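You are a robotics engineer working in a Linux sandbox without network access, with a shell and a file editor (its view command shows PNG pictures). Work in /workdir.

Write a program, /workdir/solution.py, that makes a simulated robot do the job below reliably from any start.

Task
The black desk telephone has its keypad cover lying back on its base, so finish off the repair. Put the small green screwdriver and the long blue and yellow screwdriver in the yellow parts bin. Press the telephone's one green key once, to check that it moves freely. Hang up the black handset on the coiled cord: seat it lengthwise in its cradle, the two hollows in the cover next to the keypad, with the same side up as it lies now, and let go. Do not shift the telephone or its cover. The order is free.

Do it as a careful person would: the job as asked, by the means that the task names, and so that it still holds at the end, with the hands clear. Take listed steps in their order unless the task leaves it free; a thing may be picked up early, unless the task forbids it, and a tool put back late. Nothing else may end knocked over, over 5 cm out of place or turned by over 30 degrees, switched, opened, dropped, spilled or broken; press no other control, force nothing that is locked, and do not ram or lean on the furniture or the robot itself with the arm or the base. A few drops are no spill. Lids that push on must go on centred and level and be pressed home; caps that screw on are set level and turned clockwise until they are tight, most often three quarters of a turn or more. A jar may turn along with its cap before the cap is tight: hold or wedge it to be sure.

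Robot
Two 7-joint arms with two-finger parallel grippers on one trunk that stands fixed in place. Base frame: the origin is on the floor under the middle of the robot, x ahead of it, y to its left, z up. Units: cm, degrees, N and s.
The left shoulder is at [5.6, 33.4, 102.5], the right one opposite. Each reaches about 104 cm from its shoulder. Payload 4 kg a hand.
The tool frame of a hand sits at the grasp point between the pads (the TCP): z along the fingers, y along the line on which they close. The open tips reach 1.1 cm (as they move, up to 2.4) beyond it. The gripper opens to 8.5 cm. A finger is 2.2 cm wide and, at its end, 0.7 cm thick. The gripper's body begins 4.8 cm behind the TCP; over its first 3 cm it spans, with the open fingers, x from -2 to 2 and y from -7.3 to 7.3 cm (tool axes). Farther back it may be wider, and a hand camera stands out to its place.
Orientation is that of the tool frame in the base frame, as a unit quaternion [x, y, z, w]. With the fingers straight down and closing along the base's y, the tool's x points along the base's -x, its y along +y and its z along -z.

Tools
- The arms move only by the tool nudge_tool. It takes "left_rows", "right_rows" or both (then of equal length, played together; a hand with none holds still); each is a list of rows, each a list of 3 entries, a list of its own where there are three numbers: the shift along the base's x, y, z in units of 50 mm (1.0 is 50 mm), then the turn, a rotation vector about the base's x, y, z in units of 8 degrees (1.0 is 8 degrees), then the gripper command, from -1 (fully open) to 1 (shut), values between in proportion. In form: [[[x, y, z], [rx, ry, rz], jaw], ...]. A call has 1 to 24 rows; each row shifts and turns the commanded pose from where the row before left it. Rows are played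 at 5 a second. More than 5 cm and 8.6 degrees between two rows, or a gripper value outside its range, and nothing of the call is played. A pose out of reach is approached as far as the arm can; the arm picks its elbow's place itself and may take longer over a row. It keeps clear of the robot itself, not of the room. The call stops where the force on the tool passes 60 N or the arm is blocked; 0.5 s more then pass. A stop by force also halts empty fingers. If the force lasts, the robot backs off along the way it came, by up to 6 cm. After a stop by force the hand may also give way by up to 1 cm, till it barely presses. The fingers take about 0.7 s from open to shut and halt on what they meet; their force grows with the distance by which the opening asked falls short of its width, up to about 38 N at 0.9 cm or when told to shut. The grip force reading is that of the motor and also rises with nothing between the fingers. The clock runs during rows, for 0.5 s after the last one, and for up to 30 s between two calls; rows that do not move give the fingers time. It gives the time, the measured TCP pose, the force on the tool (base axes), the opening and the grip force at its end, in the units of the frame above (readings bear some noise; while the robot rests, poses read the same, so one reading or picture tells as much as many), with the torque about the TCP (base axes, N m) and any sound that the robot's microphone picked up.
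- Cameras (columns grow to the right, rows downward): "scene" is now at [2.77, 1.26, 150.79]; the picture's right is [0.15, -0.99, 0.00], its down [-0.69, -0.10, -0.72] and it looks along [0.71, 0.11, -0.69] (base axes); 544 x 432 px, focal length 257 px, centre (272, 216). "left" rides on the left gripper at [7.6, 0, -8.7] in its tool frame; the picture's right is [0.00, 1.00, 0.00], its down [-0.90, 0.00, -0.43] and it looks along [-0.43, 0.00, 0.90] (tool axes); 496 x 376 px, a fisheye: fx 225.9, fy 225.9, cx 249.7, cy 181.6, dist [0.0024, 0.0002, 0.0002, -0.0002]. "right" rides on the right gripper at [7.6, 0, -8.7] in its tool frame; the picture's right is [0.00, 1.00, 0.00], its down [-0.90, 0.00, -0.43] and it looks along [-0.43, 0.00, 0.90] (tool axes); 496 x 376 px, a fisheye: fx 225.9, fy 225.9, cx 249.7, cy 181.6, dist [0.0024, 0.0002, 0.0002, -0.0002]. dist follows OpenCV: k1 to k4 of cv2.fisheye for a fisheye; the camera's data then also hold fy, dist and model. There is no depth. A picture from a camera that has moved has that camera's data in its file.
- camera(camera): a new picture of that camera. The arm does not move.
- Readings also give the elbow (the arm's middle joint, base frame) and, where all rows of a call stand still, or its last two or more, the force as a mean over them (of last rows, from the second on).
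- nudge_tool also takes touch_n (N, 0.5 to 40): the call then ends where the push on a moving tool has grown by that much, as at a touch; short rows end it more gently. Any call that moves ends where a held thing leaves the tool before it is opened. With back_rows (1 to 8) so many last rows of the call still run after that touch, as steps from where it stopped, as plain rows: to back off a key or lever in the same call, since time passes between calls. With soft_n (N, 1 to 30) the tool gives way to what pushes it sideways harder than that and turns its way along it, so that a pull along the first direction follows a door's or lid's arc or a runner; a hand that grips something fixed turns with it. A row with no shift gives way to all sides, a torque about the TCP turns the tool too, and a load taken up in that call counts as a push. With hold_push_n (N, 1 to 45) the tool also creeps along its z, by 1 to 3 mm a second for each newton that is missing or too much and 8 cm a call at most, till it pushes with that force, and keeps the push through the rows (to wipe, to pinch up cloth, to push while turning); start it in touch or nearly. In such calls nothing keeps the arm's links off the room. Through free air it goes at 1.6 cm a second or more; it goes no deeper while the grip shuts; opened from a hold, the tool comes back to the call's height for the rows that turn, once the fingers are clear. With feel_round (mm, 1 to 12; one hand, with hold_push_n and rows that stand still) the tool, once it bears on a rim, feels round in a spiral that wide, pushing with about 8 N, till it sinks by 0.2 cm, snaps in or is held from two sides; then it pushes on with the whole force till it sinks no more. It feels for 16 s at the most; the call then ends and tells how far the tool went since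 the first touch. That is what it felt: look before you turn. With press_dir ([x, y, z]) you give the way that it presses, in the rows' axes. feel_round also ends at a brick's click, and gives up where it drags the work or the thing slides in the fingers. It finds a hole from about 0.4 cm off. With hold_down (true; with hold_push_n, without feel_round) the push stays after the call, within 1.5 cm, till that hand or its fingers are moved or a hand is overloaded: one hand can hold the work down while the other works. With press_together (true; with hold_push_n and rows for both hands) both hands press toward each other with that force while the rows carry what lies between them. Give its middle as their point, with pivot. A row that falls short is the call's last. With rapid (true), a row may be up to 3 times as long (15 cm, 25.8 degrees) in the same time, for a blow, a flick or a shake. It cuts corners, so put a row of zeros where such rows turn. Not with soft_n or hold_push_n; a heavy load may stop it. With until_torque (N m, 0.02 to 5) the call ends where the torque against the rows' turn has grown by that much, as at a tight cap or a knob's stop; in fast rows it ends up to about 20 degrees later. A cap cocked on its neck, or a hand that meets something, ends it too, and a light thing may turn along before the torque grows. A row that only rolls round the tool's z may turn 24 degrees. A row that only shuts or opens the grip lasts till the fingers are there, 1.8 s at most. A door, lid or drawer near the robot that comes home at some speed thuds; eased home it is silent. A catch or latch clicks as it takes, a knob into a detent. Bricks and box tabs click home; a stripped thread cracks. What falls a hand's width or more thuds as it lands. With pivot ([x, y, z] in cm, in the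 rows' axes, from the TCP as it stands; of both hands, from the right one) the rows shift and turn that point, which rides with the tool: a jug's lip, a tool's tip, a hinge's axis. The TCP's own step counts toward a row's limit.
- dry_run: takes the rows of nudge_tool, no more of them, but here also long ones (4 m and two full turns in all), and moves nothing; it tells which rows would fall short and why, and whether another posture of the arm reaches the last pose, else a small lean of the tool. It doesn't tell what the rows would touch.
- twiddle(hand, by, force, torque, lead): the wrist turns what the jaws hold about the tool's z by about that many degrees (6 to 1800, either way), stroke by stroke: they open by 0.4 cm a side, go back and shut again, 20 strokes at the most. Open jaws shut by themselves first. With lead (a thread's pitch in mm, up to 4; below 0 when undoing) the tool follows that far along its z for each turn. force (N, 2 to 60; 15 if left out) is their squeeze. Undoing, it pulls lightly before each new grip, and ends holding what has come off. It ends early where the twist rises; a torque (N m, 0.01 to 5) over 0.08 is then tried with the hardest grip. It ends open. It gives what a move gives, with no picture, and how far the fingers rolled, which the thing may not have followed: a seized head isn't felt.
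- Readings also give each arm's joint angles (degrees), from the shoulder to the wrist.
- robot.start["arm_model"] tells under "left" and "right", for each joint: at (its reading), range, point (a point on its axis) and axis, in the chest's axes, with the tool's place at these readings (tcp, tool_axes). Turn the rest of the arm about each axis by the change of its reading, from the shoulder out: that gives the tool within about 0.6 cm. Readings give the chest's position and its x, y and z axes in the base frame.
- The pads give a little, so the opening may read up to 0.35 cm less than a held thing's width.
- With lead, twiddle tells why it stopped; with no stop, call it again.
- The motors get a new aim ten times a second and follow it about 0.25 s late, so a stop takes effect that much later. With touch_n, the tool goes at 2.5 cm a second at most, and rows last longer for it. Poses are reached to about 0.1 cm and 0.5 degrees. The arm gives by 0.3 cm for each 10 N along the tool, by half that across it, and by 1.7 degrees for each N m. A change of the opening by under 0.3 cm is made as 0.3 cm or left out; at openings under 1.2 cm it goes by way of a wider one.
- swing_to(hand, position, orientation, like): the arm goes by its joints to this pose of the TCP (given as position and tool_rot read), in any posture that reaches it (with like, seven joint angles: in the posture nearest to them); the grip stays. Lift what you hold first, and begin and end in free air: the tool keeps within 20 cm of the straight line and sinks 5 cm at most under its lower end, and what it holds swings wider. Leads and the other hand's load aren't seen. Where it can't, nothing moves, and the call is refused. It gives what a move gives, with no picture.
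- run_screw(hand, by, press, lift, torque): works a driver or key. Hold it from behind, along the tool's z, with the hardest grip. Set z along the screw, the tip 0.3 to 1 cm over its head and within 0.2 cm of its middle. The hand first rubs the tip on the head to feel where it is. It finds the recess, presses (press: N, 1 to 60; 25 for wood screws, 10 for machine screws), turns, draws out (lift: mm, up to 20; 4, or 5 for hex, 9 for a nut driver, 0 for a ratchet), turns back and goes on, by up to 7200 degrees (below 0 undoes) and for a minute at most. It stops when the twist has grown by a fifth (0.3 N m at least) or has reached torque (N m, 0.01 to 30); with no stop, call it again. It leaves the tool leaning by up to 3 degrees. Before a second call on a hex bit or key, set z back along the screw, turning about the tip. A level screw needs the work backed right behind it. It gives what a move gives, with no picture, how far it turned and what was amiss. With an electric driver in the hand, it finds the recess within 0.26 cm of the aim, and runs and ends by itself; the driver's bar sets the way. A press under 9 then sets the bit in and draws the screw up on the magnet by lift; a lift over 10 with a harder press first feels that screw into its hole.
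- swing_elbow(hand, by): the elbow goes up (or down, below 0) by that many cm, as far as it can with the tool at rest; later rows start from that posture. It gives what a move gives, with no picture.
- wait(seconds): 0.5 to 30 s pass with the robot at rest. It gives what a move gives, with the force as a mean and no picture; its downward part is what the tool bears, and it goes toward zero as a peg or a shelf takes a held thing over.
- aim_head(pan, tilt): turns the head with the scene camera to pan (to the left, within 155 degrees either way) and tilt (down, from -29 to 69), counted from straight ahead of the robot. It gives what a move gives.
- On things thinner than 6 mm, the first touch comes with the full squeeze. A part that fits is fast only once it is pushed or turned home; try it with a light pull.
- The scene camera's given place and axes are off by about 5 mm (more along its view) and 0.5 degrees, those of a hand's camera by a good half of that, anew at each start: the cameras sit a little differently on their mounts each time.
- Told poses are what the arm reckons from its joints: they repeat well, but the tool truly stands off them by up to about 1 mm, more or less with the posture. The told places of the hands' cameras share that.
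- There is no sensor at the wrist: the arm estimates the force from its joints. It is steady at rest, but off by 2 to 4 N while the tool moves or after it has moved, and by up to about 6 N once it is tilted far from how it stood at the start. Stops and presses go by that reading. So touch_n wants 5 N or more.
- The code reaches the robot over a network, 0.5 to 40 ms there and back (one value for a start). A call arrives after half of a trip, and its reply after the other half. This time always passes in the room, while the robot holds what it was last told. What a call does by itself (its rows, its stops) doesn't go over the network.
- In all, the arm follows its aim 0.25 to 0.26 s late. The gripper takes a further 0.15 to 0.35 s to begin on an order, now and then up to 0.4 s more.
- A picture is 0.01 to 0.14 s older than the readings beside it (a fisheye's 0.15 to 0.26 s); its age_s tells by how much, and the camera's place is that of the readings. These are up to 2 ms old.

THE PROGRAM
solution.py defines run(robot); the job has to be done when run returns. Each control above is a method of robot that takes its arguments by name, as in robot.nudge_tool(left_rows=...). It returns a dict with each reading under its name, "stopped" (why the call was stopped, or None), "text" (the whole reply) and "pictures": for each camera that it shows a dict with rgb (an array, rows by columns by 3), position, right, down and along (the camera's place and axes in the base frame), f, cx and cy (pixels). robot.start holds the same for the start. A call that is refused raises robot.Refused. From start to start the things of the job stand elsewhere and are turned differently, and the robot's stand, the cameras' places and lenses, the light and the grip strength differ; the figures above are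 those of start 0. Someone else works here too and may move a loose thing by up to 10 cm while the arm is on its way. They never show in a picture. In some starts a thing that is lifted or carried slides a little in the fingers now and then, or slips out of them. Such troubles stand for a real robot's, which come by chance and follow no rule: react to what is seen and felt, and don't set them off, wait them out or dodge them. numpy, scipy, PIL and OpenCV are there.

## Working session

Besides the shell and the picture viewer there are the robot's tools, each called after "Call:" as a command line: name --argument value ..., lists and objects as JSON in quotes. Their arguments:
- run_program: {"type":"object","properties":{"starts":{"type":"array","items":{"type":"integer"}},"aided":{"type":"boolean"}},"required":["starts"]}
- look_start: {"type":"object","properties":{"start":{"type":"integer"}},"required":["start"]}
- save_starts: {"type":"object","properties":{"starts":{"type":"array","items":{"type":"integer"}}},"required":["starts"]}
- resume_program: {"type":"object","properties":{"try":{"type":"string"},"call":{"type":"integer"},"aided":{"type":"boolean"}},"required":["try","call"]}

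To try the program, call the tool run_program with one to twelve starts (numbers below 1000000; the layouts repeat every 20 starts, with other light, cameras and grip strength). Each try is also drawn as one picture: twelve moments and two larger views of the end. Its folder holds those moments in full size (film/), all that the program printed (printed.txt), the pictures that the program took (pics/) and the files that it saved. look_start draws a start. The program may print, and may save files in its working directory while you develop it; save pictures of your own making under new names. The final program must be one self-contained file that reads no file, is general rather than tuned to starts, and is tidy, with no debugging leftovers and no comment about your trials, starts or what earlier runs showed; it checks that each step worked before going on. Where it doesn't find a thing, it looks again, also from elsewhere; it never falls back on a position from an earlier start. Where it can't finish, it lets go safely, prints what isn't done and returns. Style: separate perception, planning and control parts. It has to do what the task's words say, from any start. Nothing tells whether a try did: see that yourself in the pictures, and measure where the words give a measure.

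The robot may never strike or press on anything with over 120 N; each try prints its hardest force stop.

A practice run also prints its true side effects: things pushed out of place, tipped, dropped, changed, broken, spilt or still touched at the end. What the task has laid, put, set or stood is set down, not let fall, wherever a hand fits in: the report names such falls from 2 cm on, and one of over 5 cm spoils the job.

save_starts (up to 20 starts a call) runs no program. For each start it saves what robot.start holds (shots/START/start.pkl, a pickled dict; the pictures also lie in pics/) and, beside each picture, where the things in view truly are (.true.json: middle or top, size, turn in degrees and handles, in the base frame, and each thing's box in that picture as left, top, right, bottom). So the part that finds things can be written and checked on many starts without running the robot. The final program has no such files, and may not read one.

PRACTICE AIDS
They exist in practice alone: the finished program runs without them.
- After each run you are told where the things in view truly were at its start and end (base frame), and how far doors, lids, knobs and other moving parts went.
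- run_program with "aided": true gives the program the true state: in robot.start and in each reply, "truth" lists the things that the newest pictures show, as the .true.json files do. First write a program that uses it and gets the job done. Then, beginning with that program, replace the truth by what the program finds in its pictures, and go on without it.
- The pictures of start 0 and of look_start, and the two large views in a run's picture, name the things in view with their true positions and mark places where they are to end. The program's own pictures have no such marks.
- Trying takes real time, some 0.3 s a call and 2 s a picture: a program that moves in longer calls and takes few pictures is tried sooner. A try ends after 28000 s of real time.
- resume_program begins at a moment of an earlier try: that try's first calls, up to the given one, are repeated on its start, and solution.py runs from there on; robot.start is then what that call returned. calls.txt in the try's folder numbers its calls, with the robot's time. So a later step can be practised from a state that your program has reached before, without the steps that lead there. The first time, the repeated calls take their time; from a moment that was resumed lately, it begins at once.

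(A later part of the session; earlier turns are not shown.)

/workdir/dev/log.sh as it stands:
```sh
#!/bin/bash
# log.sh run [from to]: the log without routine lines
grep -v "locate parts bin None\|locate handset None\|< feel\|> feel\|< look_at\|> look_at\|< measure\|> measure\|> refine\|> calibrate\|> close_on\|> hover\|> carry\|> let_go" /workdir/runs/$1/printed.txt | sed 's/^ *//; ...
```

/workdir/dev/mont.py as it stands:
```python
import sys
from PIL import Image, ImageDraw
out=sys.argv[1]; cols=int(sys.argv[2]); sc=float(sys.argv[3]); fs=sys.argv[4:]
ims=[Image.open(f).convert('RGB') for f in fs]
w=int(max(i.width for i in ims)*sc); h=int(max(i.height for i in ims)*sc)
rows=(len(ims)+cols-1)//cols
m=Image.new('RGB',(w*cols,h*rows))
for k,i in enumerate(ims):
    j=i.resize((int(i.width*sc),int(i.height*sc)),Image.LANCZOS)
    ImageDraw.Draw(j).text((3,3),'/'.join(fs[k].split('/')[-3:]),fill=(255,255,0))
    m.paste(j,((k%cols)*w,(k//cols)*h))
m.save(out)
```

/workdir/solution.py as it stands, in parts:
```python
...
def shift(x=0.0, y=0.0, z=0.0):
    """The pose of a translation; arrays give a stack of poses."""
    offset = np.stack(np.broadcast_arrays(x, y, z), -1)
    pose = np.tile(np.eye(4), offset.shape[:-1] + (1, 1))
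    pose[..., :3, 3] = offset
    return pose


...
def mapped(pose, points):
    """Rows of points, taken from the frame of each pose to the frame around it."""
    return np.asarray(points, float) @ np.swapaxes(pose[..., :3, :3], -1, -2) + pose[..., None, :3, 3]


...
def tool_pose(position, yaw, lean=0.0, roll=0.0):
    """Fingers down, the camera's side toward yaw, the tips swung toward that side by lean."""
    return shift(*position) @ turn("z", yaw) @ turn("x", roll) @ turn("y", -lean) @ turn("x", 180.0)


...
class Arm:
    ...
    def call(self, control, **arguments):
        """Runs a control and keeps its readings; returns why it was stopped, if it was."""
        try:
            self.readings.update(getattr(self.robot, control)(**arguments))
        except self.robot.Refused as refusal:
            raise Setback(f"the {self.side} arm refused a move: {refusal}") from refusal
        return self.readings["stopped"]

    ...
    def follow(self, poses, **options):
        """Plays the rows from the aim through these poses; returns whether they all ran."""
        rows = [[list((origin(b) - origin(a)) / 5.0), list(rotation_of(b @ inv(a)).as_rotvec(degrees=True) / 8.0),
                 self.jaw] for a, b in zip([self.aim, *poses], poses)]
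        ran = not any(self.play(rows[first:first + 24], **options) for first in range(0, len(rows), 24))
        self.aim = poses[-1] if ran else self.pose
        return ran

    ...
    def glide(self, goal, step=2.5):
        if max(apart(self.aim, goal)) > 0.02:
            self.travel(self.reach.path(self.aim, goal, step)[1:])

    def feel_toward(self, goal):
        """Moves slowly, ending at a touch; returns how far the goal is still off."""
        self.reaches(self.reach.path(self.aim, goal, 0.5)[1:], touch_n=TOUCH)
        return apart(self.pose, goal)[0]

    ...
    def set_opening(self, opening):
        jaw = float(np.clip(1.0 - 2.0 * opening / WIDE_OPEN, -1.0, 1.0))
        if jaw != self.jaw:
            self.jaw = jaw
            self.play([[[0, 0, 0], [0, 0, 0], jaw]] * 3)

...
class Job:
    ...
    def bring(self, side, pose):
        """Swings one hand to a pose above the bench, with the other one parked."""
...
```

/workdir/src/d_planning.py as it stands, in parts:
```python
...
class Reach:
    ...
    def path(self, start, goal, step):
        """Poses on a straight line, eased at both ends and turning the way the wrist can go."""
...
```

Call:
resume_program --try "014_start1" --call 144 --aided true

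```text
start 1: the program ran to its end; ended at 433 s after 79 calls; force stops 0; side effects: none; picture: runs/015_start1/film.png
truly, at the start (base frame, cm): green screwdriver middle [77.4, 28.4, 75.6], turned 36.0 degrees; parts bin middle [64.0, 32.9, 81.2], turned -45.0 degrees; blue screwdriver middle [73.1, -7.6, 75.9], turned -141.0 degrees; telephone handset middle [44.3, 17.6, 77.0], turned 166.0 degrees; handset cradle top [56.9, 0.8, 77.7], turned -45.0 degrees; star key middle [56.3, -6.4, 78.2], slid to -0.0 (shut 0.0, open 0.2); seven key middle [57.6, -5.2, 78.3], slid to -0.0 (shut 0.0, open 0.2); zero key middle [57.9, -8.0, 78.2], slid to -0.0 (shut 0.0, open 0.2); four key middle [58.9, -3.9, 78.5], slid to -0.0 (shut 0.0, open 0.2); five key middle [60.5, -5.4, 78.5], slid to -0.0 (shut 0.0, open 0.2); one key middle [60.2, -2.6, 78.7], slid to -0.0 (shut 0.0, open 0.2); six key middle [62.0, -7.0, 78.5], slid to -0.0 (shut 0.0, open 0.2); telephone cover middle [61.5, -2.2, 78.0], turned -45.0 degrees; strip of black tape middle [37.7, 5.1, 75.0], turned -45.0 degrees; telephone base middle [63.1, -0.7, 76.7], turned -46.0 degrees; smartphone middle [73.7, -18.0, 79.5], turned -40.0 degrees
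truly, at the end (base frame, cm): green screwdriver middle [77.4, 28.4, 75.6], turned 36.0 degrees; parts bin middle [63.5, 33.3, 81.3], turned -47.0 degrees; blue screwdriver middle [65.0, 33.0, 76.3], turned 18.0 degrees; speaker key middle [61.2, -11.3, 78.2], slid to -0.0 (shut 0.0, open 0.2); telephone handset middle [44.3, 17.6, 77.0], turned 166.0 degrees; handset cradle top [56.9, 0.8, 77.7], turned -45.0 degrees; coiled cord middle [49.8, 21.1, 75.5]; hook switch middle [61.8, 5.7, 78.6], slid to -0.0 (shut 0.0, open 0.6); line plug middle [84.5, 18.7, 75.5], turned 25.0 degrees; volume key middle [63.0, -0.1, 79.0], slid to -0.0 (shut 0.0, open 0.2); mute key middle [61.7, -1.3, 78.8], slid to -0.0 (shut 0.0, open 0.2); exit key middle [64.2, -1.3, 79.0], slid to -0.0 (shut 0.0, open 0.2); telephone base middle [63.1, -0.7, 76.7], turned -46.0 degrees; hold key middle [63.0, -2.5, 78.8], slid to -0.0 (shut 0.0, open 0.2); one key middle [60.1, -2.5, 78.7], slid to -0.0 (shut 0.0, open 0.2); delete key middle [65.4, -2.5, 79.0], slid to -0.0 (shut 0.0, open 0.2)
truly, parts that move: star key slides from 0 (shut) to 2 (open) mm: -0 at the start, -0 to -0 on the way, -0 at the end; seven key slides from 0 (shut) to 2 (open) mm: -0 at the start, -0 to -0 on the way, -0 at the end; zero key slides from 0 (shut) to 2 (open) mm: -0 at the start, -0 to -0 on the way, -0 at the end; four key slides from 0 (shut) to 2 (open) mm: -0 at the start, -0 to -0 on the way, -0 at the end; five key slides from 0 (shut) to 2 (open) mm: -0 at the start, -0 to -0 on the way, -0 at the end; one key slides from 0 (shut) to 2 (open) mm: -0 at the start, -0 to -0 on the way, -0 at the end; six key slides from 0 (shut) to 2 (open) mm: -0 at the start, -0 to -0 on the way, -0 at the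 end; speaker key slides from 0 (shut) to 2 (open) mm: -0 at the start, -0 to -0 on the way, -0 at the end
ws 2 at [57.05, 30.65, 92.79] F [-2.8, 0.0, -0.9] w 2.67 j3 24 | blue  [6.8, -0.0, 2.0] span 7.1
      #63 swing_elbow L t=407 at [57.08, 30.6, 92.96] F [-2.2, 0.1, -1.3] w 2.67 j3 12 | blue  [6.7, 0.0, 2.1] span 7.2
      #64 nudge_tool L t=408 rows 1 at [57.11, 30.63, 91.99] F [-1.8, 1.6, -1.1] w 2.67 j3 12 | blue  [6.7, 0.1, 2.1] span 7.2
    > look_at_load
      #66 camera left
        fit_held [0.2s] told (63.31 32.95 90.22|yaw 17.2 pitch 2.8) fitted (63.25 33.07 89.61|yaw 18.7 pitch 8.3) rel (0.01 -0.03 -0.63|yaw 0.0 pitch 5.7)
    < look_at_load View
      locate parts bin (63.66 33.48 75.00|yaw -46.5 pitch -0.0)
      into_bin Placement(2.58 tool (58.79 30.51 78.18|yaw 17.0 pitch 0.3) thing (65.19 32.75 76.43|yaw 17.5 pitch 3.0))
    > carry (58.05 29.81 91.68|yaw 17.0 pitch 0.3)
      #67 nudge_tool L t=411 rows 2 at [57.09, 30.62, 93.94] F [-2.6, 1.8, 0.0] w 2.67 j3 12 | blue  [6.7, 0.0, 2.1] span 7.2
      #68 nudge_tool L t=412 rows 2 at [58.01, 29.74, 92.76] F [-0.8, 1.2, 1.2] w 2.67 j3 12 | blue  [6.7, -0.0, 2.1] span 5.0
      #69 nudge_tool L t=412 rows 1 at [58.06, 29.81, 91.67] F [-1.9, 0.3, 2.3] w 2.67 j3 12 | blue  [6.7, -0.1, 2.1] span 5.0
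    > feel_toward (58.05 29.81 86.18|yaw 17.0 pitch 0.3)
      #70 nudge_tool L t=416 rows 15 at [58.03, 29.85, 86.14] F [0.2, 1.4, 0.3] w 2.67 j3 11 | blue  [6.7, -0.0, 2.1] span 5.0
    < feel_toward 0.06
    > feel_toward (58.79 30.51 86.18|yaw 17.0 pitch 0.3)
      #71 nudge_tool L t=417 rows 3 at [58.74, 30.52, 86.12] F [-0.8, 1.8, -0.4] w 2.67 j3 11 | blue  [6.7, -0.0, 2.1] span 5.0
    < feel_toward 0.08
    > feel_toward (58.79 30.51 78.18|yaw 17.0 pitch 0.3)
      #72 nudge_tool L t=422 rows 21 at [58.8, 30.51, 78.27] F [-5.6, 0.9, 4.1] w 2.67 j3 11 | blue  [6.7, -0.0, 1.9] span 4.5
    < feel_toward 0.09
    > let_go 13.50
      #73 nudge_tool L t=423 rows 3 at [58.74, 30.49, 78.13] F [-4.4, 0.6, 1.5] w 4.40 j3 11 | blue  [6.7, -0.2, 1.9] span 4.0
      #74 nudge_tool L t=426 rows 12 at [58.76, 30.49, 91.67] F [-3.3, -0.3, 0.5] w 4.40 j3 11
      #75 nudge_tool L t=427 rows 2 at [58.75, 30.52, 95.88] F [-1.3, -0.1, 0.4] w 4.40 j3 12
      #76 nudge_tool L t=429 rows 3 at [58.75, 30.51, 95.97] F [-1.6, 0.0, 0.9] w 8.53 j3 12
  < lower_into_bin True
  > check_bin
    #77 swing_to L t=432 at [60.77, 33.43, 99.9] F [-1.5, 1.4, 3.5] w 8.53 j3 1
    #79 camera left
      locate parts bin (63.45 33.38 75.00|yaw -47.3 pitch -0.0)
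      in bin {'blue screwdriver': (20, [60.5, 31.4, 76.2])}
cpu 16 s
```

```bash
cd /workdir && dev/log.sh 015_start1 1 120 200 | grep -v "locate\|refine\|swing_to\|camera"
```

```text
> stow blue
> check_bin
in bin {}
> pick_up blue function
> find blue
#10 nt L t=310 rows 6 at [77.72, 13.53, 85.81] F [-2.5, 1.3, 1.7] w 8.53 j3 -2
#13 nt L t=313 rows 1 at [77.78, 13.44, 85.8] F [-2.6, 1.2, 1.2] w 8.53 j3 -2
< hover_over Grasp('left', -6.5, 180, 12) open 4.2 cost 0.20 tool (77.77 13.53 77.77|yaw -33.7 pitch -12.0)
#14 nt L t=315 rows 3 at [77.77, 13.44, 85.79] F [-2.6, 1.1, 1.3] w 4.16 j3 -2 | blue  [-8.2, -0.2, 8.3] span 4.0
#15 nt L t=320 rows 22 at [77.75, 13.41, 77.63] F [-3.3, 1.0, 1.7] w 4.16 j3 -2 | blue  [-6.4, -0.2, 0.4] span 4.0
#18 nt L t=322 rows 1 at [77.77, 13.42, 77.76] F [-3.0, 0.7, 1.8] w 4.16 j3 -2 | blue  [-6.5, -0.2, 0.5] span 4.0
#19 nt L t=323 rows 3 at [77.77, 13.41, 77.77] F [-3.3, 0.6, 2.0] w 2.67 j3 -2 | blue  [-6.4, -0.1, 0.5] span 4.0
< close_on True
#20 nt L t=325 rows 7 at [77.75, 13.4, 85.8] F [-2.4, 0.2, 0.1] w 2.67 j3 -2 | blue  [-6.5, -0.1, 0.5] span 4.1
fit_held [0.3s] told (72.62 16.81 83.84|yaw 146.4 pitch 3.3) fitted (72.79 16.79 83.85|yaw 145.6 pitch 3.3) rel (-0.15 -0.08 0.00|yaw -0.8 pitch 0.0)
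> lower_into_bin 3.50
into_bin Placement(1.20 tool (60.97 27.94 78.35|yaw -107.1 pitch -12.0) thing (62.91 33.64 76.51|yaw 73.7 pitch 3.0))
#23 nt L t=328 rows 5 at [77.75, 13.47, 92.68] F [-3.1, 0.3, -0.1] w 2.67 j3 -2 | blue  [-6.5, -0.1, 0.5] span 4.3
#24 nt L t=332 rows 16 at [60.94, 27.85, 92.91] F [-3.6, -1.3, -1.3] w 2.67 j3 -26 | blue  [-6.5, -0.1, 1.0] span 5.7
#25 swing_elbow L t=333 at [60.96, 27.82, 92.88] F [-3.8, -1.4, -1.6] w 2.67 j3 -16 | blue  [-6.6, -0.1, 0.9] span 5.7
#26 nt L t=334 rows 1 at [60.96, 27.83, 91.86] F [-3.6, -1.3, 0.1] w 2.67 j3 -16 | blue  [-6.5, -0.1, 0.9] span 5.6
fit_held [0.3s] told (62.86 33.52 89.94|yaw 73.8 pitch 3.3) fitted (62.90 33.67 89.93|yaw 74.0 pitch 3.4) rel (0.16 0.01 -0.00|yaw 0.2 pitch 0.0)
< lower_into_bin False
> hand_over
plan_onto_table [1.2s] Placement(1.99 tool (75.60 18.79 77.87|yaw 15.6 pitch -12.0) thing (69.63 17.20 75.90|yaw -165.0 pitch 3.0))
> lay_on_table (75.60 18.79 77.87|yaw 15.6 pitch -12.0)
#29 nt L t=338 rows 1 at [60.95, 27.81, 92.9] F [-2.9, -0.6, -0.2] w 2.67 j3 -16 | blue  [-6.6, -0.1, 0.9] span 5.7
#30 nt L t=342 rows 18 at [71.68, 21.09, 92.73] F [-0.4, 0.0, 2.3] w 2.67 j3 15 | blue  [-6.5, -0.0, 0.9] span 4.6
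#31 nt L t=344 rows 8 at [75.5, 18.63, 92.56] F [-2.2, -1.5, 2.1] w 2.67 j3 24 | blue  [-6.6, -0.0, 0.9] span 5.3
#32 swing_elbow L t=346 at [75.5, 18.65, 92.6] F [-2.0, -1.5, 1.8] w 2.67 j3 23 | blue  [-6.5, -0.1, 0.9] span 5.3
#33 nt L t=347 rows 5 at [75.52, 18.68, 85.75] F [-2.7, 0.8, 1.8] w 2.67 j3 22 | blue  [-6.6, -0.1, 1.0] span 5.3
#34 nt L t=352 rows 21 at [75.57, 18.7, 77.77] F [-1.6, 1.1, 2.8] w 2.67 j3 21 | green [3.9, -8.8, 3.0] span 2.1 | blue  [-6.4, -0.1, 0.5] span 4.1
#35 nt L t=354 rows 3 at [75.57, 18.69, 77.78] F [-1.6, 1.0, 3.1] w 4.40 j3 21 | green [3.9, -8.8, 3.1] span 2.1 | blue  [-6.4, -0.1, 0.5] span 4.0
#36 nt L t=355 rows 7 at [75.5, 18.72, 85.8] F [-2.5, -0.3, 1.1] w 4.40 j3 21 | blue  [-8.1, -0.1, 8.4] span 4.0
#37 nt L t=357 rows 4 at [75.52, 18.69, 95.25] F [-1.8, -0.1, 0.1] w 4.40 j3 22
#38 nt L t=358 rows 3 at [75.54, 18.68, 95.25] F [-2.0, -0.2, 0.4] w 8.53 j3 22
> pick_up blue function
> find blue
#45 nt L t=377 rows 5 at [75.85, 18.75, 85.72] F [-1.4, -0.6, 1.5] w 8.53 j3 -2
#48 nt L t=380 rows 1 at [75.92, 18.78, 85.75] F [-2.0, 0.0, 1.0] w 8.53 j3 -2
< hover_over Grasp('left', -6.5, 0, -6) open 4.2 cost 0.02 tool (75.92 18.80 77.70|yaw -164.4 pitch 6.0)
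#49 nt L t=382 rows 3 at [75.92, 18.79, 85.74] F [-2.0, 0.0, 0.9] w 4.12 j3 -2 | blue  [7.5, 0.1, 9.1] span 4.0
#50 nt L t=387 rows 22 at [75.9, 18.84, 77.58] F [-2.5, -0.2, -0.3] w 4.12 j3 -2 | green [-3.8, 8.8, 2.4] span 2.1 | blue  [6.7, 0.0, 1.0] span 4.0
#53 nt L t=389 rows 1 at [75.92, 18.84, 77.71] F [-2.2, -0.3, -0.6] w 4.12 j3 -2 | green [-3.8, 8.8, 2.5] span 2.1 | blue  [6.7, 0.0, 1.1] span 4.0
#54 nt L t=390 rows 3 at [75.92, 18.84, 77.72] F [-2.4, -0.3, -0.3] w 2.67 j3 -2 | green [-3.8, 8.8, 2.5] span 2.1 | blue  [6.7, 0.0, 1.1] span 4.0
< close_on True
#55 nt L t=392 rows 7 at [75.91, 18.82, 85.7] F [-1.4, 0.0, -0.4] w 2.67 j3 -3 | blue  [6.7, -0.0, 1.1] span 4.0
fit_held [0.3s] told (69.81 17.10 83.92|yaw -164.2 pitch 2.9) fitted (69.56 17.04 83.90|yaw -164.3 pitch 2.9) rel (0.26 -0.00 0.00|yaw -0.1 pitch 0.0)
> lower_into_bin 4.50
into_bin Placement(1.53 tool (57.66 31.12 78.45|yaw 18.0 pitch 5.9) thing (63.85 33.43 76.70|yaw 17.1 pitch 3.0))
#58 nt L t=395 rows 5 at [75.88, 18.79, 92.8] F [-1.7, 0.3, 1.8] w 2.67 j3 -3 | blue  [6.7, 0.0, 1.1] span 4.7
#59 nt L t=400 rows 18 at [67.09, 24.33, 92.75] F [-2.0, 0.8, 0.2] w 2.67 j3 15 | blue  [6.8, -0.0, 1.6] span 5.7
#60 nt L t=404 rows 18 at [57.69, 30.23, 92.92] F [-2.0, 0.5, -0.2] w 2.67 j3 40 | blue  [6.7, 0.0, 2.1] span 7.7
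#61 swing_elbow L t=405 at [57.73, 30.23, 92.96] F [-2.2, 0.0, 0.4] w 2.67 j3 22 | blue  [6.7, -0.0, 2.1] span 7.6
#62 nt L t=406 rows 2 at [57.05, 30.65, 92.79] F [-2.8, 0.0, -0.9] w 2.67 j3 24 | blue  [6.8, -0.0, 2.0] span 7.1
#63 swing_elbow L t=407 at [57.08, 30.6, 92.96] F [-2.2, 0.1, -1.3] w 2.67 j3 12 | blue  [6.7, 0.0, 2.1] span 7.2
#64 nt L t=408 rows 1 at [57.11, 30.63, 91.99] F [-1.8, 1.6, -1.1] w 2.67 j3 12 | blue  [6.7, 0.1, 2.1] span 7.2
fit_held [0.2s] told (63.31 32.95 90.22|yaw 17.2 pitch 2.8) fitted (63.25 33.07 89.61|yaw 18.7 pitch 8.3) rel (0.01 -0.03 -0.63|yaw 0.0 pitch 5.7)
into_bin Placement(2.58 tool (58.79 30.51 78.18|yaw 17.0 pitch 0.3) thing (65.19 32.75 76.43|yaw 17.5 pitch 3.0))
#67 nt L t=411 rows 2 at [57.09, 30.62, 93.94] F [-2.6, 1.8, 0.0] w 2.67 j3 12 | blue  [6.7, 0.0, 2.1] span 7.2
#68 nt L t=412 rows 2 at [58.01, 29.74, 92.76] F [-0.8, 1.2, 1.2] w 2.67 j3 12 | blue  [6.7, -0.0, 2.1] span 5.0
#69 nt L t=412 rows 1 at [58.06, 29.81, 91.67] F [-1.9, 0.3, 2.3] w 2.67 j3 12 | blue  [6.7, -0.1, 2.1] span 5.0
#70 nt L t=416 rows 15 at [58.03, 29.85, 86.14] F [0.2, 1.4, 0.3] w 2.67 j3 11 | blue  [6.7, -0.0, 2.1] span 5.0
#71 nt L t=417 rows 3 at [58.74, 30.52, 86.12] F [-0.8, 1.8, -0.4] w 2.67 j3 11 | blue  [6.7, -0.0, 2.1] span 5.0
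#72 nt L t=422 rows 21 at [58.8, 30.51, 78.27] F [-5.6, 0.9, 4.1] w 2.67 j3 11 | blue  [6.7, -0.0, 1.9] span 4.5
#73 nt L t=423 rows 3 at [58.74, 30.49, 78.13] F [-4.4, 0.6, 1.5] w 4.40 j3 11 | blue  [6.7, -0.2, 1.9] span 4.0
#74 nt L t=426 rows 12 at [58.76, 30.49, 91.67] F [-3.3, -0.3, 0.5] w 4.40 j3 11
#75 nt L t=427 rows 2 at [58.75, 30.52, 95.88] F [-1.3, -0.1, 0.4] w 4.40 j3 12
#76 nt L t=429 rows 3 at [58.75, 30.51, 95.97] F [-1.6, 0.0, 0.9] w 8.53 j3 12
< lower_into_bin True
> check_bin
in bin {'blue': (20, [60.5, 31.4, 76.2])}
cpu 16 s
```

```bash
cd /workdir && tail -1 runs/015*/calls.txt; cat > dev/exp4.py <<'EOF'


def run(robot):
    job = Job(robot)
    arm = job.arms["left"]
    def truth():
        return [t for t in arm.readings["truth"] if t["name"] == "telephone handset"][0]
    def rel():
        t = truth(); return np.round(mapped(inv(arm.pose), [t["centre"]])[0], 2), t["tilt"], t["yaw"]
    job.bring("left", tool_pose((44.3, 17.6, 96), -104, 0))
    arm.readings.update(robot.camera(camera="left"))
    def grab(lean):
        t = truth(); yaw = t["yaw"] + 90
        tool = tool_pose((*t["centre"][:2], 78.0), yaw, lean) @ shift(z=-0.9)
        arm.set_opening(7.5); arm.glide(shift(z=5) @ tool); arm.glide(tool, 1.5); arm.set_opening(0.0)
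        arm.glide(shift(z=4) @ tool, 1.5); return tool
    held = {"rest": 0, "slow": 0, "fast": 0}
    for cycle in range(12):
        mode, lean = ("rest", "fast", "slow")[cycle % 3], (0, 25)[cycle // 3 % 2]
        tool = grab(lean); base = last = rel(); t0 = arm.readings["clock"]
        print("cycle", mode, lean, base)
        for k in range(20):
            if mode == "rest": arm.call("wait", seconds=1.5)
            else:
                d = (6.0 if mode == "fast" else 1.0) * (1 if k % 2 == 0 else 0)
                arm.follow(list(np.linspace(arm.aim, shift(-d * 0.3, -d, 4) @ tool, 6)[1:]))
            now = rel()
            if norm(now[0] - last[0]) > 0.2: print("   t+%.1f" % (arm.readings["clock"] - t0), np.round(now[0] - last[0], 2), now[1:], "w", arm.width, arm.readings["stopped"]); last = now
            if norm(now[0] - base[0]) > 1.3: break
        print("   held %.0f" % (arm.readings["clock"] - t0))
        arm.glide(shift(z=4) @ tool); arm.feel_toward(tool); arm.set_opening(7.5); arm.glide(shift(z=5) @ tool)
EOF
cat src/[a-f]_*.py dev/exp4.py > solution.py
```

```text
223 432.6 s camera
```

Call:
resume_program --try "015_start1" --call 223 --aided true

```text
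start 1: the program ran to its end; ended at 968 s after 314 calls; force stops 0; side effects: blue screwdriver was dropped, not set down; blue screwdriver was let fall 16 cm into its place; picture: runs/016_start1/film.png
truly, at the start (base frame, cm): green screwdriver middle [77.4, 28.4, 75.6], turned 36.0 degrees; parts bin middle [64.0, 32.9, 81.2], turned -45.0 degrees; blue screwdriver middle [73.1, -7.6, 75.9], turned -141.0 degrees; telephone handset middle [44.3, 17.6, 77.0], turned 166.0 degrees; handset cradle top [56.9, 0.8, 77.7], turned -45.0 degrees; star key middle [56.3, -6.4, 78.2], slid to -0.0 (shut 0.0, open 0.2); seven key middle [57.6, -5.2, 78.3], slid to -0.0 (shut 0.0, open 0.2); zero key middle [57.9, -8.0, 78.2], slid to -0.0 (shut 0.0, open 0.2); four key middle [58.9, -3.9, 78.5], slid to -0.0 (shut 0.0, open 0.2); five key middle [60.5, -5.4, 78.5], slid to -0.0 (shut 0.0, open 0.2); one key middle [60.2, -2.6, 78.7], slid to -0.0 (shut 0.0, open 0.2); six key middle [62.0, -7.0, 78.5], slid to -0.0 (shut 0.0, open 0.2); telephone cover middle [61.5, -2.2, 78.0], turned -45.0 degrees; strip of black tape middle [37.7, 5.1, 75.0], turned -45.0 degrees; telephone base middle [63.1, -0.7, 76.7], turned -46.0 degrees; smartphone middle [73.7, -18.0, 79.5], turned -40.0 degrees
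truly, at the end (base frame, cm): green screwdriver middle [77.4, 28.4, 75.6], turned 36.0 degrees; parts bin middle [63.7, 32.6, 81.3], turned -46.0 degrees; blue screwdriver middle [69.2, 16.9, 75.9], turned -164.0 degrees; speaker key middle [61.2, -11.3, 78.2], slid to -0.0 (shut 0.0, open 0.2); telephone handset middle [44.1, 17.4, 77.0], turned 165.0 degrees; handset cradle top [56.9, 0.8, 77.7], turned -45.0 degrees; coiled cord middle [50.0, 20.9, 75.5]; strip of black tape middle [37.7, 5.1, 75.0], turned -45.0 degrees; hook switch middle [61.8, 5.7, 78.6], slid to -0.0 (shut 0.0, open 0.6); one key middle [60.1, -2.5, 78.7], slid to -0.0 (shut 0.0, open 0.2); volume key middle [63.0, -0.1, 79.0], slid to -0.0 (shut 0.0, open 0.2); mute key middle [61.7, -1.3, 78.8], slid to -0.0 (shut 0.0, open 0.2); four key middle [58.9, -3.8, 78.5], slid to -0.0 (shut 0.0, open 0.2); seven key middle [57.6, -5.1, 78.3], slid to -0.0 (shut 0.0, open 0.2); telephone base middle [63.1, -0.7, 76.7], turned -46.0 degrees; star key middle [56.3, -6.4, 78.2], slid to -0.0 (shut 0.0, open 0.2)
truly, parts that move: star key slides from 0 (shut) to 2 (open) mm: -0 at the start, -0 to -0 on the way, -0 at the end; seven key slides from 0 (shut) to 2 (open) mm: -0 at the start, -0 to -0 on the way, -0 at the end; zero key slides from 0 (shut) to 2 (open) mm: -0 at the start, -0 to -0 on the way, -0 at the end; four key slides from 0 (shut) to 2 (open) mm: -0 at the start, -0 to -0 on the way, -0 at the end; five key slides from 0 (shut) to 2 (open) mm: -0 at the start, -0 to -0 on the way, -0 at the end; one key slides from 0 (shut) to 2 (open) mm: -0 at the start, -0 to -0 on the way, -0 at the end; six key slides from 0 (shut) to 2 (open) mm: -0 at the start, -0 to -0 on the way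, -0 at the end; speaker key slides from 0 (shut) to 2 (open) mm: -0 at the start, -0 to -0 on the way, -0 at the end
cycle rest 0 (array([-0.03, -0.04,  1.93]), 0, 166.0)
   held 41
cycle fast 0 (array([-0.01,  0.01,  1.89]), 0, 166.0)
   held 31
cycle slow 0 (array([-0.02, -0.01,  1.94]), 0, 166.0)
   held 31
cycle rest 25 (array([-0.42, -0.04,  1.87]), 0, 166.0)
   held 41
cycle fast 25 (array([-0.43, -0.06,  1.86]), 0, 166.0)
   t+7.6 [-0.25  0.01  0.51] (1, 166.0) w 4.44 None
   t+9.2 [-0.14  0.08  0.53] (2, 166.0) w 4.35 None
   t+13.8 [-0.18 -0.07  0.54] (2, 166.0) w 4.16 None
   held 14
cycle slow 25 (array([-0.45, -0.04,  1.82]), 0, 166.0)
   t+18.4 [-0.19  0.06  0.42] (2, 166.0) w 4.44 None
   held 31
cycle rest 0 (array([ 0.08, -0.02,  2.01]), 4, 166.0)
   held 41
cycle fast 0 (array([-0.02, -0.09,  2.03]), 0, 166.0)
   held 31
cycle slow 0 (array([-0.08, -0.01,  1.89]), 0, 166.0)
   held 31
cycle rest 25 (array([-0.47,  0.02,  1.87]), 0, 165.0)
   held 41
cycle fast 25 (array([-0.51,  0.05,  1.83]), 0, 165.0)
   t+27.8 [-0.13 -0.04  0.45] (2, 165.0) w 4.44 None
   held 31
cycle slow 25 (array([-0.47, -0.03,  1.8 ]), 0, 165.0)
   held 31
```

```bash
cd /workdir && cat runs/016*/printed.txt | cut -c1-150
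```

```text
cycle rest 0 (array([-0.03, -0.04,  1.93]), 0, 166.0)
   held 41
cycle fast 0 (array([-0.01,  0.01,  1.89]), 0, 166.0)
   held 31
cycle slow 0 (array([-0.02, -0.01,  1.94]), 0, 166.0)
   held 31
cycle rest 25 (array([-0.42, -0.04,  1.87]), 0, 166.0)
   held 41
cycle fast 25 (array([-0.43, -0.06,  1.86]), 0, 166.0)
   t+7.6 [-0.25  0.01  0.51] (1, 166.0) w 4.44 None
   t+9.2 [-0.14  0.08  0.53] (2, 166.0) w 4.35 None
   t+13.8 [-0.18 -0.07  0.54] (2, 166.0) w 4.16 None
   held 14
cycle slow 25 (array([-0.45, -0.04,  1.82]), 0, 166.0)
   t+18.4 [-0.19  0.06  0.42] (2, 166.0) w 4.44 None
   held 31
cycle rest 0 (array([ 0.08, -0.02,  2.01]), 4, 166.0)
   held 41
cycle fast 0 (array([-0.02, -0.09,  2.03]), 0, 166.0)
   held 31
cycle slow 0 (array([-0.08, -0.01,  1.89]), 0, 166.0)
   held 31
cycle rest 25 (array([-0.47,  0.02,  1.87]), 0, 165.0)
   held 41
cycle fast 25 (array([-0.51,  0.05,  1.83]), 0, 165.0)
   t+27.8 [-0.13 -0.04  0.45] (2, 165.0) w 4.44 None
   held 31
cycle slow 25 (array([-0.47, -0.03,  1.8 ]), 0, 165.0)
   held 31
```

```bash
cd /workdir && dev/log.sh 011_start5 28 400 150 | grep -v "camera\|swing_to\|phone (" | awk '/nt [LR]/ && !/STOP|heard/ {next} {print}' | head -75; echo ======; dev/log.sh 011_start0 28 400 150 | grep -v "camera\|swing_to\|phone (" | awk '/nt [LR]/ && !/STOP|heard/ {next} {print}' | grep -v "locate parts\|locate green None\|locate blue None" | head -70
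```

```text
#24 nt R t=65 rows 3 at [61.39, -18.33, 80.86] F [-1.2, 0.5, 1.6] w 0.00 j3 6 heard: click
< press True
> stow blue
> check_bin
locate parts bin (63.74 25.93 75.00|yaw -44.5 pitch -0.0)
in bin {}
> pick_up blue function
> find blue
locate blue (73.53 -15.05 75.90|yaw -138.3 pitch 3.0)
locate parts bin (63.63 25.88 75.00|yaw -44.8 pitch -0.0)
locate green (79.35 21.05 75.63|yaw -1.3 pitch 3.0)
locate blue (73.02 -14.64 75.90|yaw -141.0 pitch 3.0)
locate parts bin (63.82 25.62 75.00|yaw -45.1 pitch -0.0)
locate green (77.08 -27.95 75.63|yaw -122.3 pitch 3.0)
locate blue (73.00 -14.64 75.90|yaw -140.7 pitch 3.0)
< refine Grasp('right', 0.8, 180, 0) open 1.4 cost 1.22 tool (72.46 -15.25 77.74|yaw 39.3 pitch 0.0)
locate blue (73.08 -14.50 75.90|yaw -141.2 pitch 3.0)
< refine Grasp('right', 0.8, 180, 0) open 1.4 cost 1.24 tool (72.54 -15.11 77.74|yaw 38.8 pitch 0.0)
< hover_over Grasp('right', 0.8, 180, 0) open 1.4 cost 1.24 tool (72.54 -15.11 77.74|yaw 38.8 pitch 0.0)
< close_on True
fit_held [0.3s] told (73.06 -14.45 83.89|yaw -141.1 pitch 2.8) fitted (72.97 -14.59 83.88|yaw -141.0 pitch 2.8) rel (0.15 0.05 0.00|yaw 0.1 pitch -0.0
> lower_into_bin 3.50
into_bin Placement(inf tool (64.34 25.12 78.15|yaw -169.2 pitch 0.0) thing (63.73 24.89 76.30|yaw 10.9 pitch 3.0))
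< lower_into_bin False
> hand_over
plan_onto_table [1.2s] Placement(2.30 tool (75.54 6.72 78.07|yaw 118.7 pitch -0.3) thing (75.82 7.62 75.90|yaw -60.0 pitch 3.0))
> lay_on_table (75.54 6.72 78.07|yaw 118.7 pitch -0.3)
> pick_up blue function
> find blue
locate blue (75.64 7.39 75.90|yaw -58.8 pitch 3.0)
locate parts bin (63.70 26.07 75.00|yaw -45.0 pitch -0.0)
locate green (79.33 21.05 75.63|yaw -1.1 pitch 3.0)
locate blue (75.62 7.39 75.90|yaw -60.0 pitch 3.0)
locate parts bin (63.87 26.05 75.00|yaw -44.7 pitch -0.0)
< refine Grasp('left', -5.7, 0, 0) open 4.1 cost 0.10 tool (72.68 12.27 77.79|yaw -60.0 pitch -0.0)
locate blue (75.67 7.52 75.90|yaw -59.4 pitch 3.0)
< refine Grasp('left', -5.7, 0, 0) open 4.1 cost 0.10 tool (72.68 12.36 77.79|yaw -59.4 pitch -0.0)
< hover_over Grasp('left', -5.7, 0, 0) open 4.1 cost 0.10 tool (72.68 12.36 77.79|yaw -59.4 pitch -0.0)
< close_on True
fit_held [0.3s] told (75.72 7.47 83.85|yaw -59.2 pitch 3.2) fitted (75.94 7.45 83.84|yaw -55.8 pitch 3.3) rel (0.12 0.18 0.00|yaw 3.5 pitch 0.0)
> lower_into_bin 4.50
into_bin Placement(1.40 tool (59.54 23.38 78.19|yaw 15.5 pitch 0.4) thing (65.00 25.40 76.30|yaw 19.3 pitch 3.0))
fit_held [0.2s] told (64.44 24.81 89.77|yaw 19.0 pitch 3.2) fitted (64.41 24.88 89.78|yaw 21.0 pitch 3.0) rel (0.00 0.08 0.00|yaw 2.0 pitch -0.0)
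locate parts bin (64.08 26.01 75.00|yaw -44.8 pitch -0.0)
into_bin Placement(1.72 tool (59.51 23.11 78.20|yaw 17.5 pitch 0.6) thing (64.87 25.39 76.30|yaw 23.2 pitch 3.0))
< lower_into_bin True
> check_bin
locate parts bin (63.88 25.93 75.00|yaw -44.7 pitch -0.0)
in bin {'blue': (27, [59.7, 23.6, 76.2])}
> stow green
> pick_up green function
> find green
locate green (79.52 20.97 75.63|yaw -1.6 pitch 3.0)
locate parts bin (63.83 26.11 75.00|yaw -44.7 pitch -0.0)
locate green (79.46 20.98 75.63|yaw -1.2 pitch 3.0)
locate parts bin (63.83 26.10 75.00|yaw -45.0 pitch -0.0)
< refine Grasp('left', -2.2, 0, 6) open 8.5 cost 2.93 tool (76.99 18.03 77.75|yaw -1.2 pitch -6.0)
locate green (79.49 21.02 75.63|yaw -1.5 pitch 3.0)
< refine Grasp('left', -2.2, 0, 6) open 8.5 cost 2.93 tool (77.00 18.09 77.75|yaw -1.5 pitch -6.0)
< hover_over Grasp('left', -2.2, 0, 6) open 8.5 cost 2.93 tool (77.00 18.09 77.75|yaw -1.5 pitch -6.0)
< close_on True
fit_held [0.2s] told (79.31 17.99 83.68|yaw -1.5 pitch 3.2) fitted (79.62 18.03 83.66|yaw -0.9 pitch 3.2) rel (0.31 0.05 0.00|yaw 0.6 pitch -0.0)
> lower_into_bin 3.50
into_bin Placement(0.46 tool (66.05 27.91 78.16|yaw -97.6 pitch -6.0) thing (65.74 25.22 76.03|yaw -97.0 pitch 3.0))
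#138 swing_elbow L t=259 at [66.02, 27.93, 92.52] F [0.7, -0.4, 0.5] w 1.52 j3 -13
fit_held [0.3s] told (65.72 25.24 89.58|yaw -97.3 pitch 3.1) fitted (65.72 25.25 89.58|yaw -97.3 pitch 3.1) rel (-0.01 -0.00 0.00|yaw -0.1 pitch -0.0)
locate parts bin (63.86 25.83 75.00|yaw -44.7 pitch -0.0)
into_bin Placement(0.53 tool (66.07 27.65 78.16|yaw -97.3 pitch -6.0) thing (65.78 24.96 76.03|yaw -96.7 pitch 3.0))
! let_go: the left arm did not get through: out of reach
! lower_into_bin: the left arm did not get through: out of reach
! stow: the left arm did not get through: out of reach
Could not put the green in the bin: the left arm did not get through: out of reach
> recover
> hang_up
> pick_up handset function
======
#24 nt R t=65 rows 3 at [68.45, -11.4, 80.92] F [2.1, 2.6, 0.8] w 0.00 j3 -0 heard: click
< press True
> stow blue
> check_bin
in bin {}
> pick_up blue function
> find blue
locate blue (80.60 -8.04 75.90|yaw -139.9 pitch 3.0)
locate green (78.20 17.89 75.63|yaw 23.1 pitch 3.0)
locate blue (80.26 -7.64 75.90|yaw -141.6 pitch 3.0)
locate green (78.25 17.95 75.63|yaw 22.8 pitch 3.0)
locate blue (80.26 -7.58 75.90|yaw -141.9 pitch 3.0)
< refine Grasp('right', 0.8, 180, 12) open 1.4 cost 5.71 tool (79.30 -8.33 77.82|yaw 38.1 pitch -12.0)
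locate blue (80.27 -7.61 75.90|yaw -141.4 pitch 3.0)
< refine Grasp('right', 0.8, 180, 12) open 2.0 cost 5.64 tool (79.32 -8.36 77.82|yaw 38.6 pitch -12.0)
< hover_over Grasp('right', 0.8, 180, 12) open 2.0 cost 5.64 tool (79.32 -8.36 77.82|yaw 38.6 pitch -12.0)
< close_on True
fit_held [0.3s] told (80.31 -7.57 83.93|yaw -141.6 pitch 3.1) fitted (80.23 -7.69 83.93|yaw -141.6 pitch 3.1) rel (0.14 0.04 0.00|yaw 0.0 pitch -0.0)
> lower_into_bin 3.50
into_bin Placement(inf tool (71.72 32.62 78.44|yaw -171.4 pitch -11.7) thing (70.76 31.94 76.57|yaw 11.0 pitch 3.0))
< lower_into_bin False
> hand_over
plan_onto_table [0.5s] Placement(5.12 tool (75.99 12.49 78.23|yaw -18.2 pitch -11.4) thing (77.19 12.83 75.90|yaw 165.0 pitch 3.0))
> lay_on_table (75.99 12.49 78.23|yaw -18.2 pitch -11.4)
> pick_up blue function
> find blue
locate blue (77.46 14.11 75.90|yaw 168.4 pitch 3.0)
locate green (78.26 17.82 75.63|yaw 19.0 pitch 3.0)
locate blue (77.29 14.11 75.90|yaw 169.0 pitch 3.0)
< refine Grasp('left', -6.5, 180, 18) open 4.2 cost 1.36 tool (83.16 12.97 77.82|yaw -11.0 pitch -18.0)
locate blue (77.24 14.04 75.90|yaw 169.3 pitch 3.0)
< refine Grasp('left', -6.5, 180, 18) open 4.2 cost 1.35 tool (83.12 12.93 77.82|yaw -10.7 pitch -18.0)
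< hover_over Grasp('left', -6.5, 180, 18) open 4.2 cost 1.35 tool (83.12 12.93 77.82|yaw -10.7 pitch -18.0)
< close_on True
fit_held [0.3s] told (77.24 14.18 83.94|yaw 169.4 pitch 3.0) fitted (77.33 14.11 83.95|yaw 169.4 pitch 3.0) rel (-0.10 0.05 0.00|yaw 0.0 pitch -0.0)
> lower_into_bin 4.50
into_bin Placement(1.37 tool (69.17 27.69 78.40|yaw -105.7 pitch -17.8) thing (70.72 33.37 76.50|yaw 77.0 pitch 3.0))
#92 swing_elbow L t=192 at [71.06, 25.79, 92.94] F [0.4, -1.4, -2.5] w 2.60 j3 -21
#94 swing_elbow L t=195 at [69.11, 27.78, 92.86] F [0.4, -0.8, -1.3] w 2.60 j3 -18
fit_held [0.3s] told (70.66 33.44 89.94|yaw 77.3 pitch 3.0) fitted (70.75 33.50 89.95|yaw 77.0 pitch 3.0) rel (0.07 -0.07 0.00|yaw -0.3 pitch -0.0)
< lower_into_bin False
> hand_over
plan_onto_table [1.4s] Placement(3.06 tool (79.09 11.89 78.10|yaw -12.0 pitch -17.7) thing (73.27 13.15 75.90|yaw 165.0 pitch 3.0))
> lay_on_table (79.09 11.89 78.10|yaw -12.0 pitch -17.7)
> pick_up blue function
> find blue
locate blue (73.31 13.07 75.90|yaw 163.7 pitch 3.0)
locate green (78.21 17.84 75.63|yaw 18.5 pitch 3.0)
locate blue (73.27 13.06 75.90|yaw 164.4 pitch 3.0)
< refine Grasp('left', -6.5, 180, 12) open 4.2 cost 0.24 tool (79.21 11.40 77.77|yaw -15.6 pitch -12.0)
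locate blue (73.17 13.04 75.90|yaw 164.4 pitch 3.0)
< refine Grasp('left', -6.5, 180, 12) open 4.2 cost 0.22 tool (79.11 11.39 77.77|yaw -15.6 pitch -12.0)
< hover_over Grasp('left', -6.5, 180, 12) open 4.2 cost 0.22 tool (79.11 11.39 77.77|yaw -15.6 pitch -12.0)
< close_on True
fit_held [0.2s] told (73.10 13.15 83.96|yaw 164.2 pitch 2.7) fitted (73.38 13.00 83.98|yaw 164.4 pitch 2.7) rel (-0.31 0.06 -0.00|yaw 0.2 pitch 0.0)
> lower_into_bin 5.50
into_bin Placement(1.43 tool (68.80 27.63 78.53|yaw -107.4 pitch -11.6) thing (70.65 33.20 76.72|yaw 75.1 pitch 3.0))
#128 swing_elbow L t=255 at [69.17, 27.05, 92.98] F [-0.4, -0.8, 0.7] w 2.60 j3 -24
#130 swing_elbow L t=257 at [68.72, 27.62, 92.95] F [-0.4, -1.0, -0.2] w 2.60 j3 -14
fit_held [0.3s] told (70.61 33.21 90.29|yaw 75.3 pitch 2.8) fitted (70.65 33.27 90.30|yaw 75.1 pitch 2.7) rel (0.06 -0.02 -0.00|yaw -0.2 pitch 0.0)
into_bin Placement(1.41 tool (68.91 27.54 78.53|yaw -107.3 pitch -11.7) thing (70.78 33.17 76.71|yaw 75.1 pitch 3.0))
< lower_into_bin True
> check_bin
in bin {'blue': (21, [70.2, 28.7, 76.2])}
> stow green
> pick_up green function
> find green
locate green (78.25 17.81 75.63|yaw 18.7 pitch 3.0)
locate green (78.25 17.83 75.63|yaw 18.4 pitch 3.0)
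< refine Grasp('left', -3.2, 180, 0) open 3.7 cost 1.70 tool (75.41 16.25 77.65|yaw -161.6 pitch -0.0)
```

```bash
cd /workdir && grep -n "#14[2-9] \|#15[0-4] " runs/011_start5/printed.txt | sed 's/  */ /g' | cut -c1-170; grep -n -A8 "#94 swing_elbow" runs/011_start0/printed.txt | sed 's/  */ /g' | cut -c1-150; python - <<'EOF'
import glob,os,json
def pics(run):
    fs=sorted(glob.glob(f'/workdir/runs/{run}/pics/*.png'))[3:]
    calls=[l.split()[0] for l in open(f'/workdir/runs/{run}/calls.txt') if 'camera' in l]
    return dict(zip(calls,map(os.path.basename,fs)))
for r in ('011_start0','011_start5','015_start1'): print(r,' '.join(f'{k}:{v[:-4]}' for k,v in pics(r).items()))
EOF
```

```text
263: #142 nudge_tool L t=262 rows 1 at [66.02, 27.82, 92.52] F [0.1, 0.0, -1.2] w 1.52 j3 -13
264: #143 nudge_tool L t=263 rows 1 at [66.08, 27.59, 92.53] F [-0.9, -0.1, 0.3] w 1.52 j3 -12
265: #144 nudge_tool L t=263 rows 1 at [66.1, 27.62, 91.66] F [0.8, 0.1, -0.9] w 1.52 j3 -12
267: #145 nudge_tool L t=267 rows 15 at [66.07, 27.59, 86.17] F [-0.6, 0.3, -0.5] w 1.52 j3 -12
270: #146 nudge_tool L t=268 rows 1 at [66.07, 27.59, 86.16] F [-0.6, 0.4, -0.5] w 1.52 j3 -12
273: #147 nudge_tool L t=272 rows 21 at [66.17, 27.67, 78.66] F [0.7, 1.1, 6.9] w 1.52 j3 -12
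276: #148 nudge_tool L t=274 rows 3 at [66.16, 27.68, 78.66] F [1.9, 0.2, -0.6] w 3.12 j3 -12
277: #149 nudge_tool L t=278 rows 12 at [66.09, 27.6, 91.69] F [1.8, -0.5, -1.1] w 3.12 j3 -13
278: #150 nudge_tool L t=278 rows 2 at [66.03, 27.58, 94.71] F [-0.1, 0.5, -0.9] w 3.12 j3 -14
284: #151 nudge_tool L t=279 rows 1 at [66.08, 27.6, 95.27] F [0.2, -0.3, -0.7] w 3.12 j3 -14
285: #152 nudge_tool L t=281 rows 3 at [66.08, 27.61, 95.24] F [0.1, -0.4, -0.7] w 8.51 j3 -14
290: #153 swing_to L t=286 at [43.21, 11.34, 95.48] F [1.3, -0.2, -2.1] w 8.51 j3 -1
173: #94 swing_elbow L t=195 at [69.11, 27.78, 92.86] F [0.4, -0.8, -1.3] w 2.60 j3 -18
174- #95 nudge_tool L t=195 rows 1 at [69.14, 27.76, 91.83] F [0.2, -1.2, -0.4] w 2.60 j3 -18
175- > look_at_load
176- #97 camera left
177- fit_held [0.3s] told (70.66 33.44 89.94|yaw 77.3 pitch 3.0) fitted (70.75 33.50 89.95|yaw 77.0 pitch 3.0) rel (0.07 -0.07 0.00|yaw -0.3 pitch -0.
178- < look_at_load View
179- locate parts bin None
180- < lower_into_bin False
181- > hand_over
011_start0 5:007_scene 8:011_right 11:015_right 14:019_right 18:024_right 31:041_right 34:044_right 37:048_right 40:052_right 43:056_right 48:062_right 52:066_right 63:080_right 67:085_left 70:089_left 73:092_left 76:096_left 79:099_left 84:105_left 89:111_left 97:120_left 109:134_left 112:138_left 115:141_left 120:147_left 125:152_left 133:161_left 146:175_left 149:179_left 152:182_left 155:186_left 160:191_left 165:197_left 170:202_left 183:216_left 186:220_left 189:223_left 192:226_left 197:232_left 202:237_left 205:240_left 218:254_left
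011_start5 5:007_scene 8:011_right 11:015_right 14:019_right 18:024_right 31:040_right 34:043_right 37:047_right 40:051_right 43:054_right 48:061_right 52:066_right 62:079_right 66:084_left 69:088_left 72:091_left 75:095_left 78:098_left 83:104_left 88:109_left 93:115_left 106:130_left 109:133_left 112:136_left 115:140_left 121:146_left 134:160_left 141:168_left 155:184_left 158:187_left 161:191_left 166:196_left 169:200_left 172:203_left 177:208_left 180:212_left 183:215_left 188:220_left 191:224_left 194:227_left 198:231_left 201:235_left 204:238_left 207:241_left 212:247_left 215:250_left 218:253_left 223:259_left 229:265_left 232:268_left 235:272_left 240:277_left 243:280_left 246:284_left 250:288_left 253:291_left 256:294_left 259:298_left 264:303_left 267:306_left 270:309_left 275:315_left 278:318_left 281:321_left 286:327_left 289:330_left 292:333_left 296:337_left 299:340_left 302:344_left 305:347_left 310:352_left 313:355_left 316:358_left 321:364_left 324:367_left 327:370_left 332:375_left 335:379_left 338:382_left
015_start1 5:189_left 8:194_left 11:199_left 14:206_left 18:220_left 31:224_left 34:227_left 37:232_left 40:238_left 43:247_left 48:261_left
```

```bash
cd /workdir/runs && python /workdir/dev/mont.py /workdir/view/a.png 3 0.95 011_start0/pics/120_left.png 011_start0/pics/223_left.png 011_start0/pics/226_left.png 011_start5/pics/191_left.png 011_start5/pics/047_right.png 011_start5/pics/200_left.png; grep -n "locate handset (" 011_start0/printed.txt | sed 's/  */ /g'
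```

```text
9: locate handset (51.66 17.10 78.00|yaw 74.8 pitch -0.0)
354: locate handset (51.42 17.62 78.00|yaw 75.8 pitch -0.0)
360: locate handset (51.46 17.63 78.00|yaw 75.8 pitch -0.0)
366: locate handset (51.46 17.64 78.00|yaw 75.7 pitch -0.0)
```

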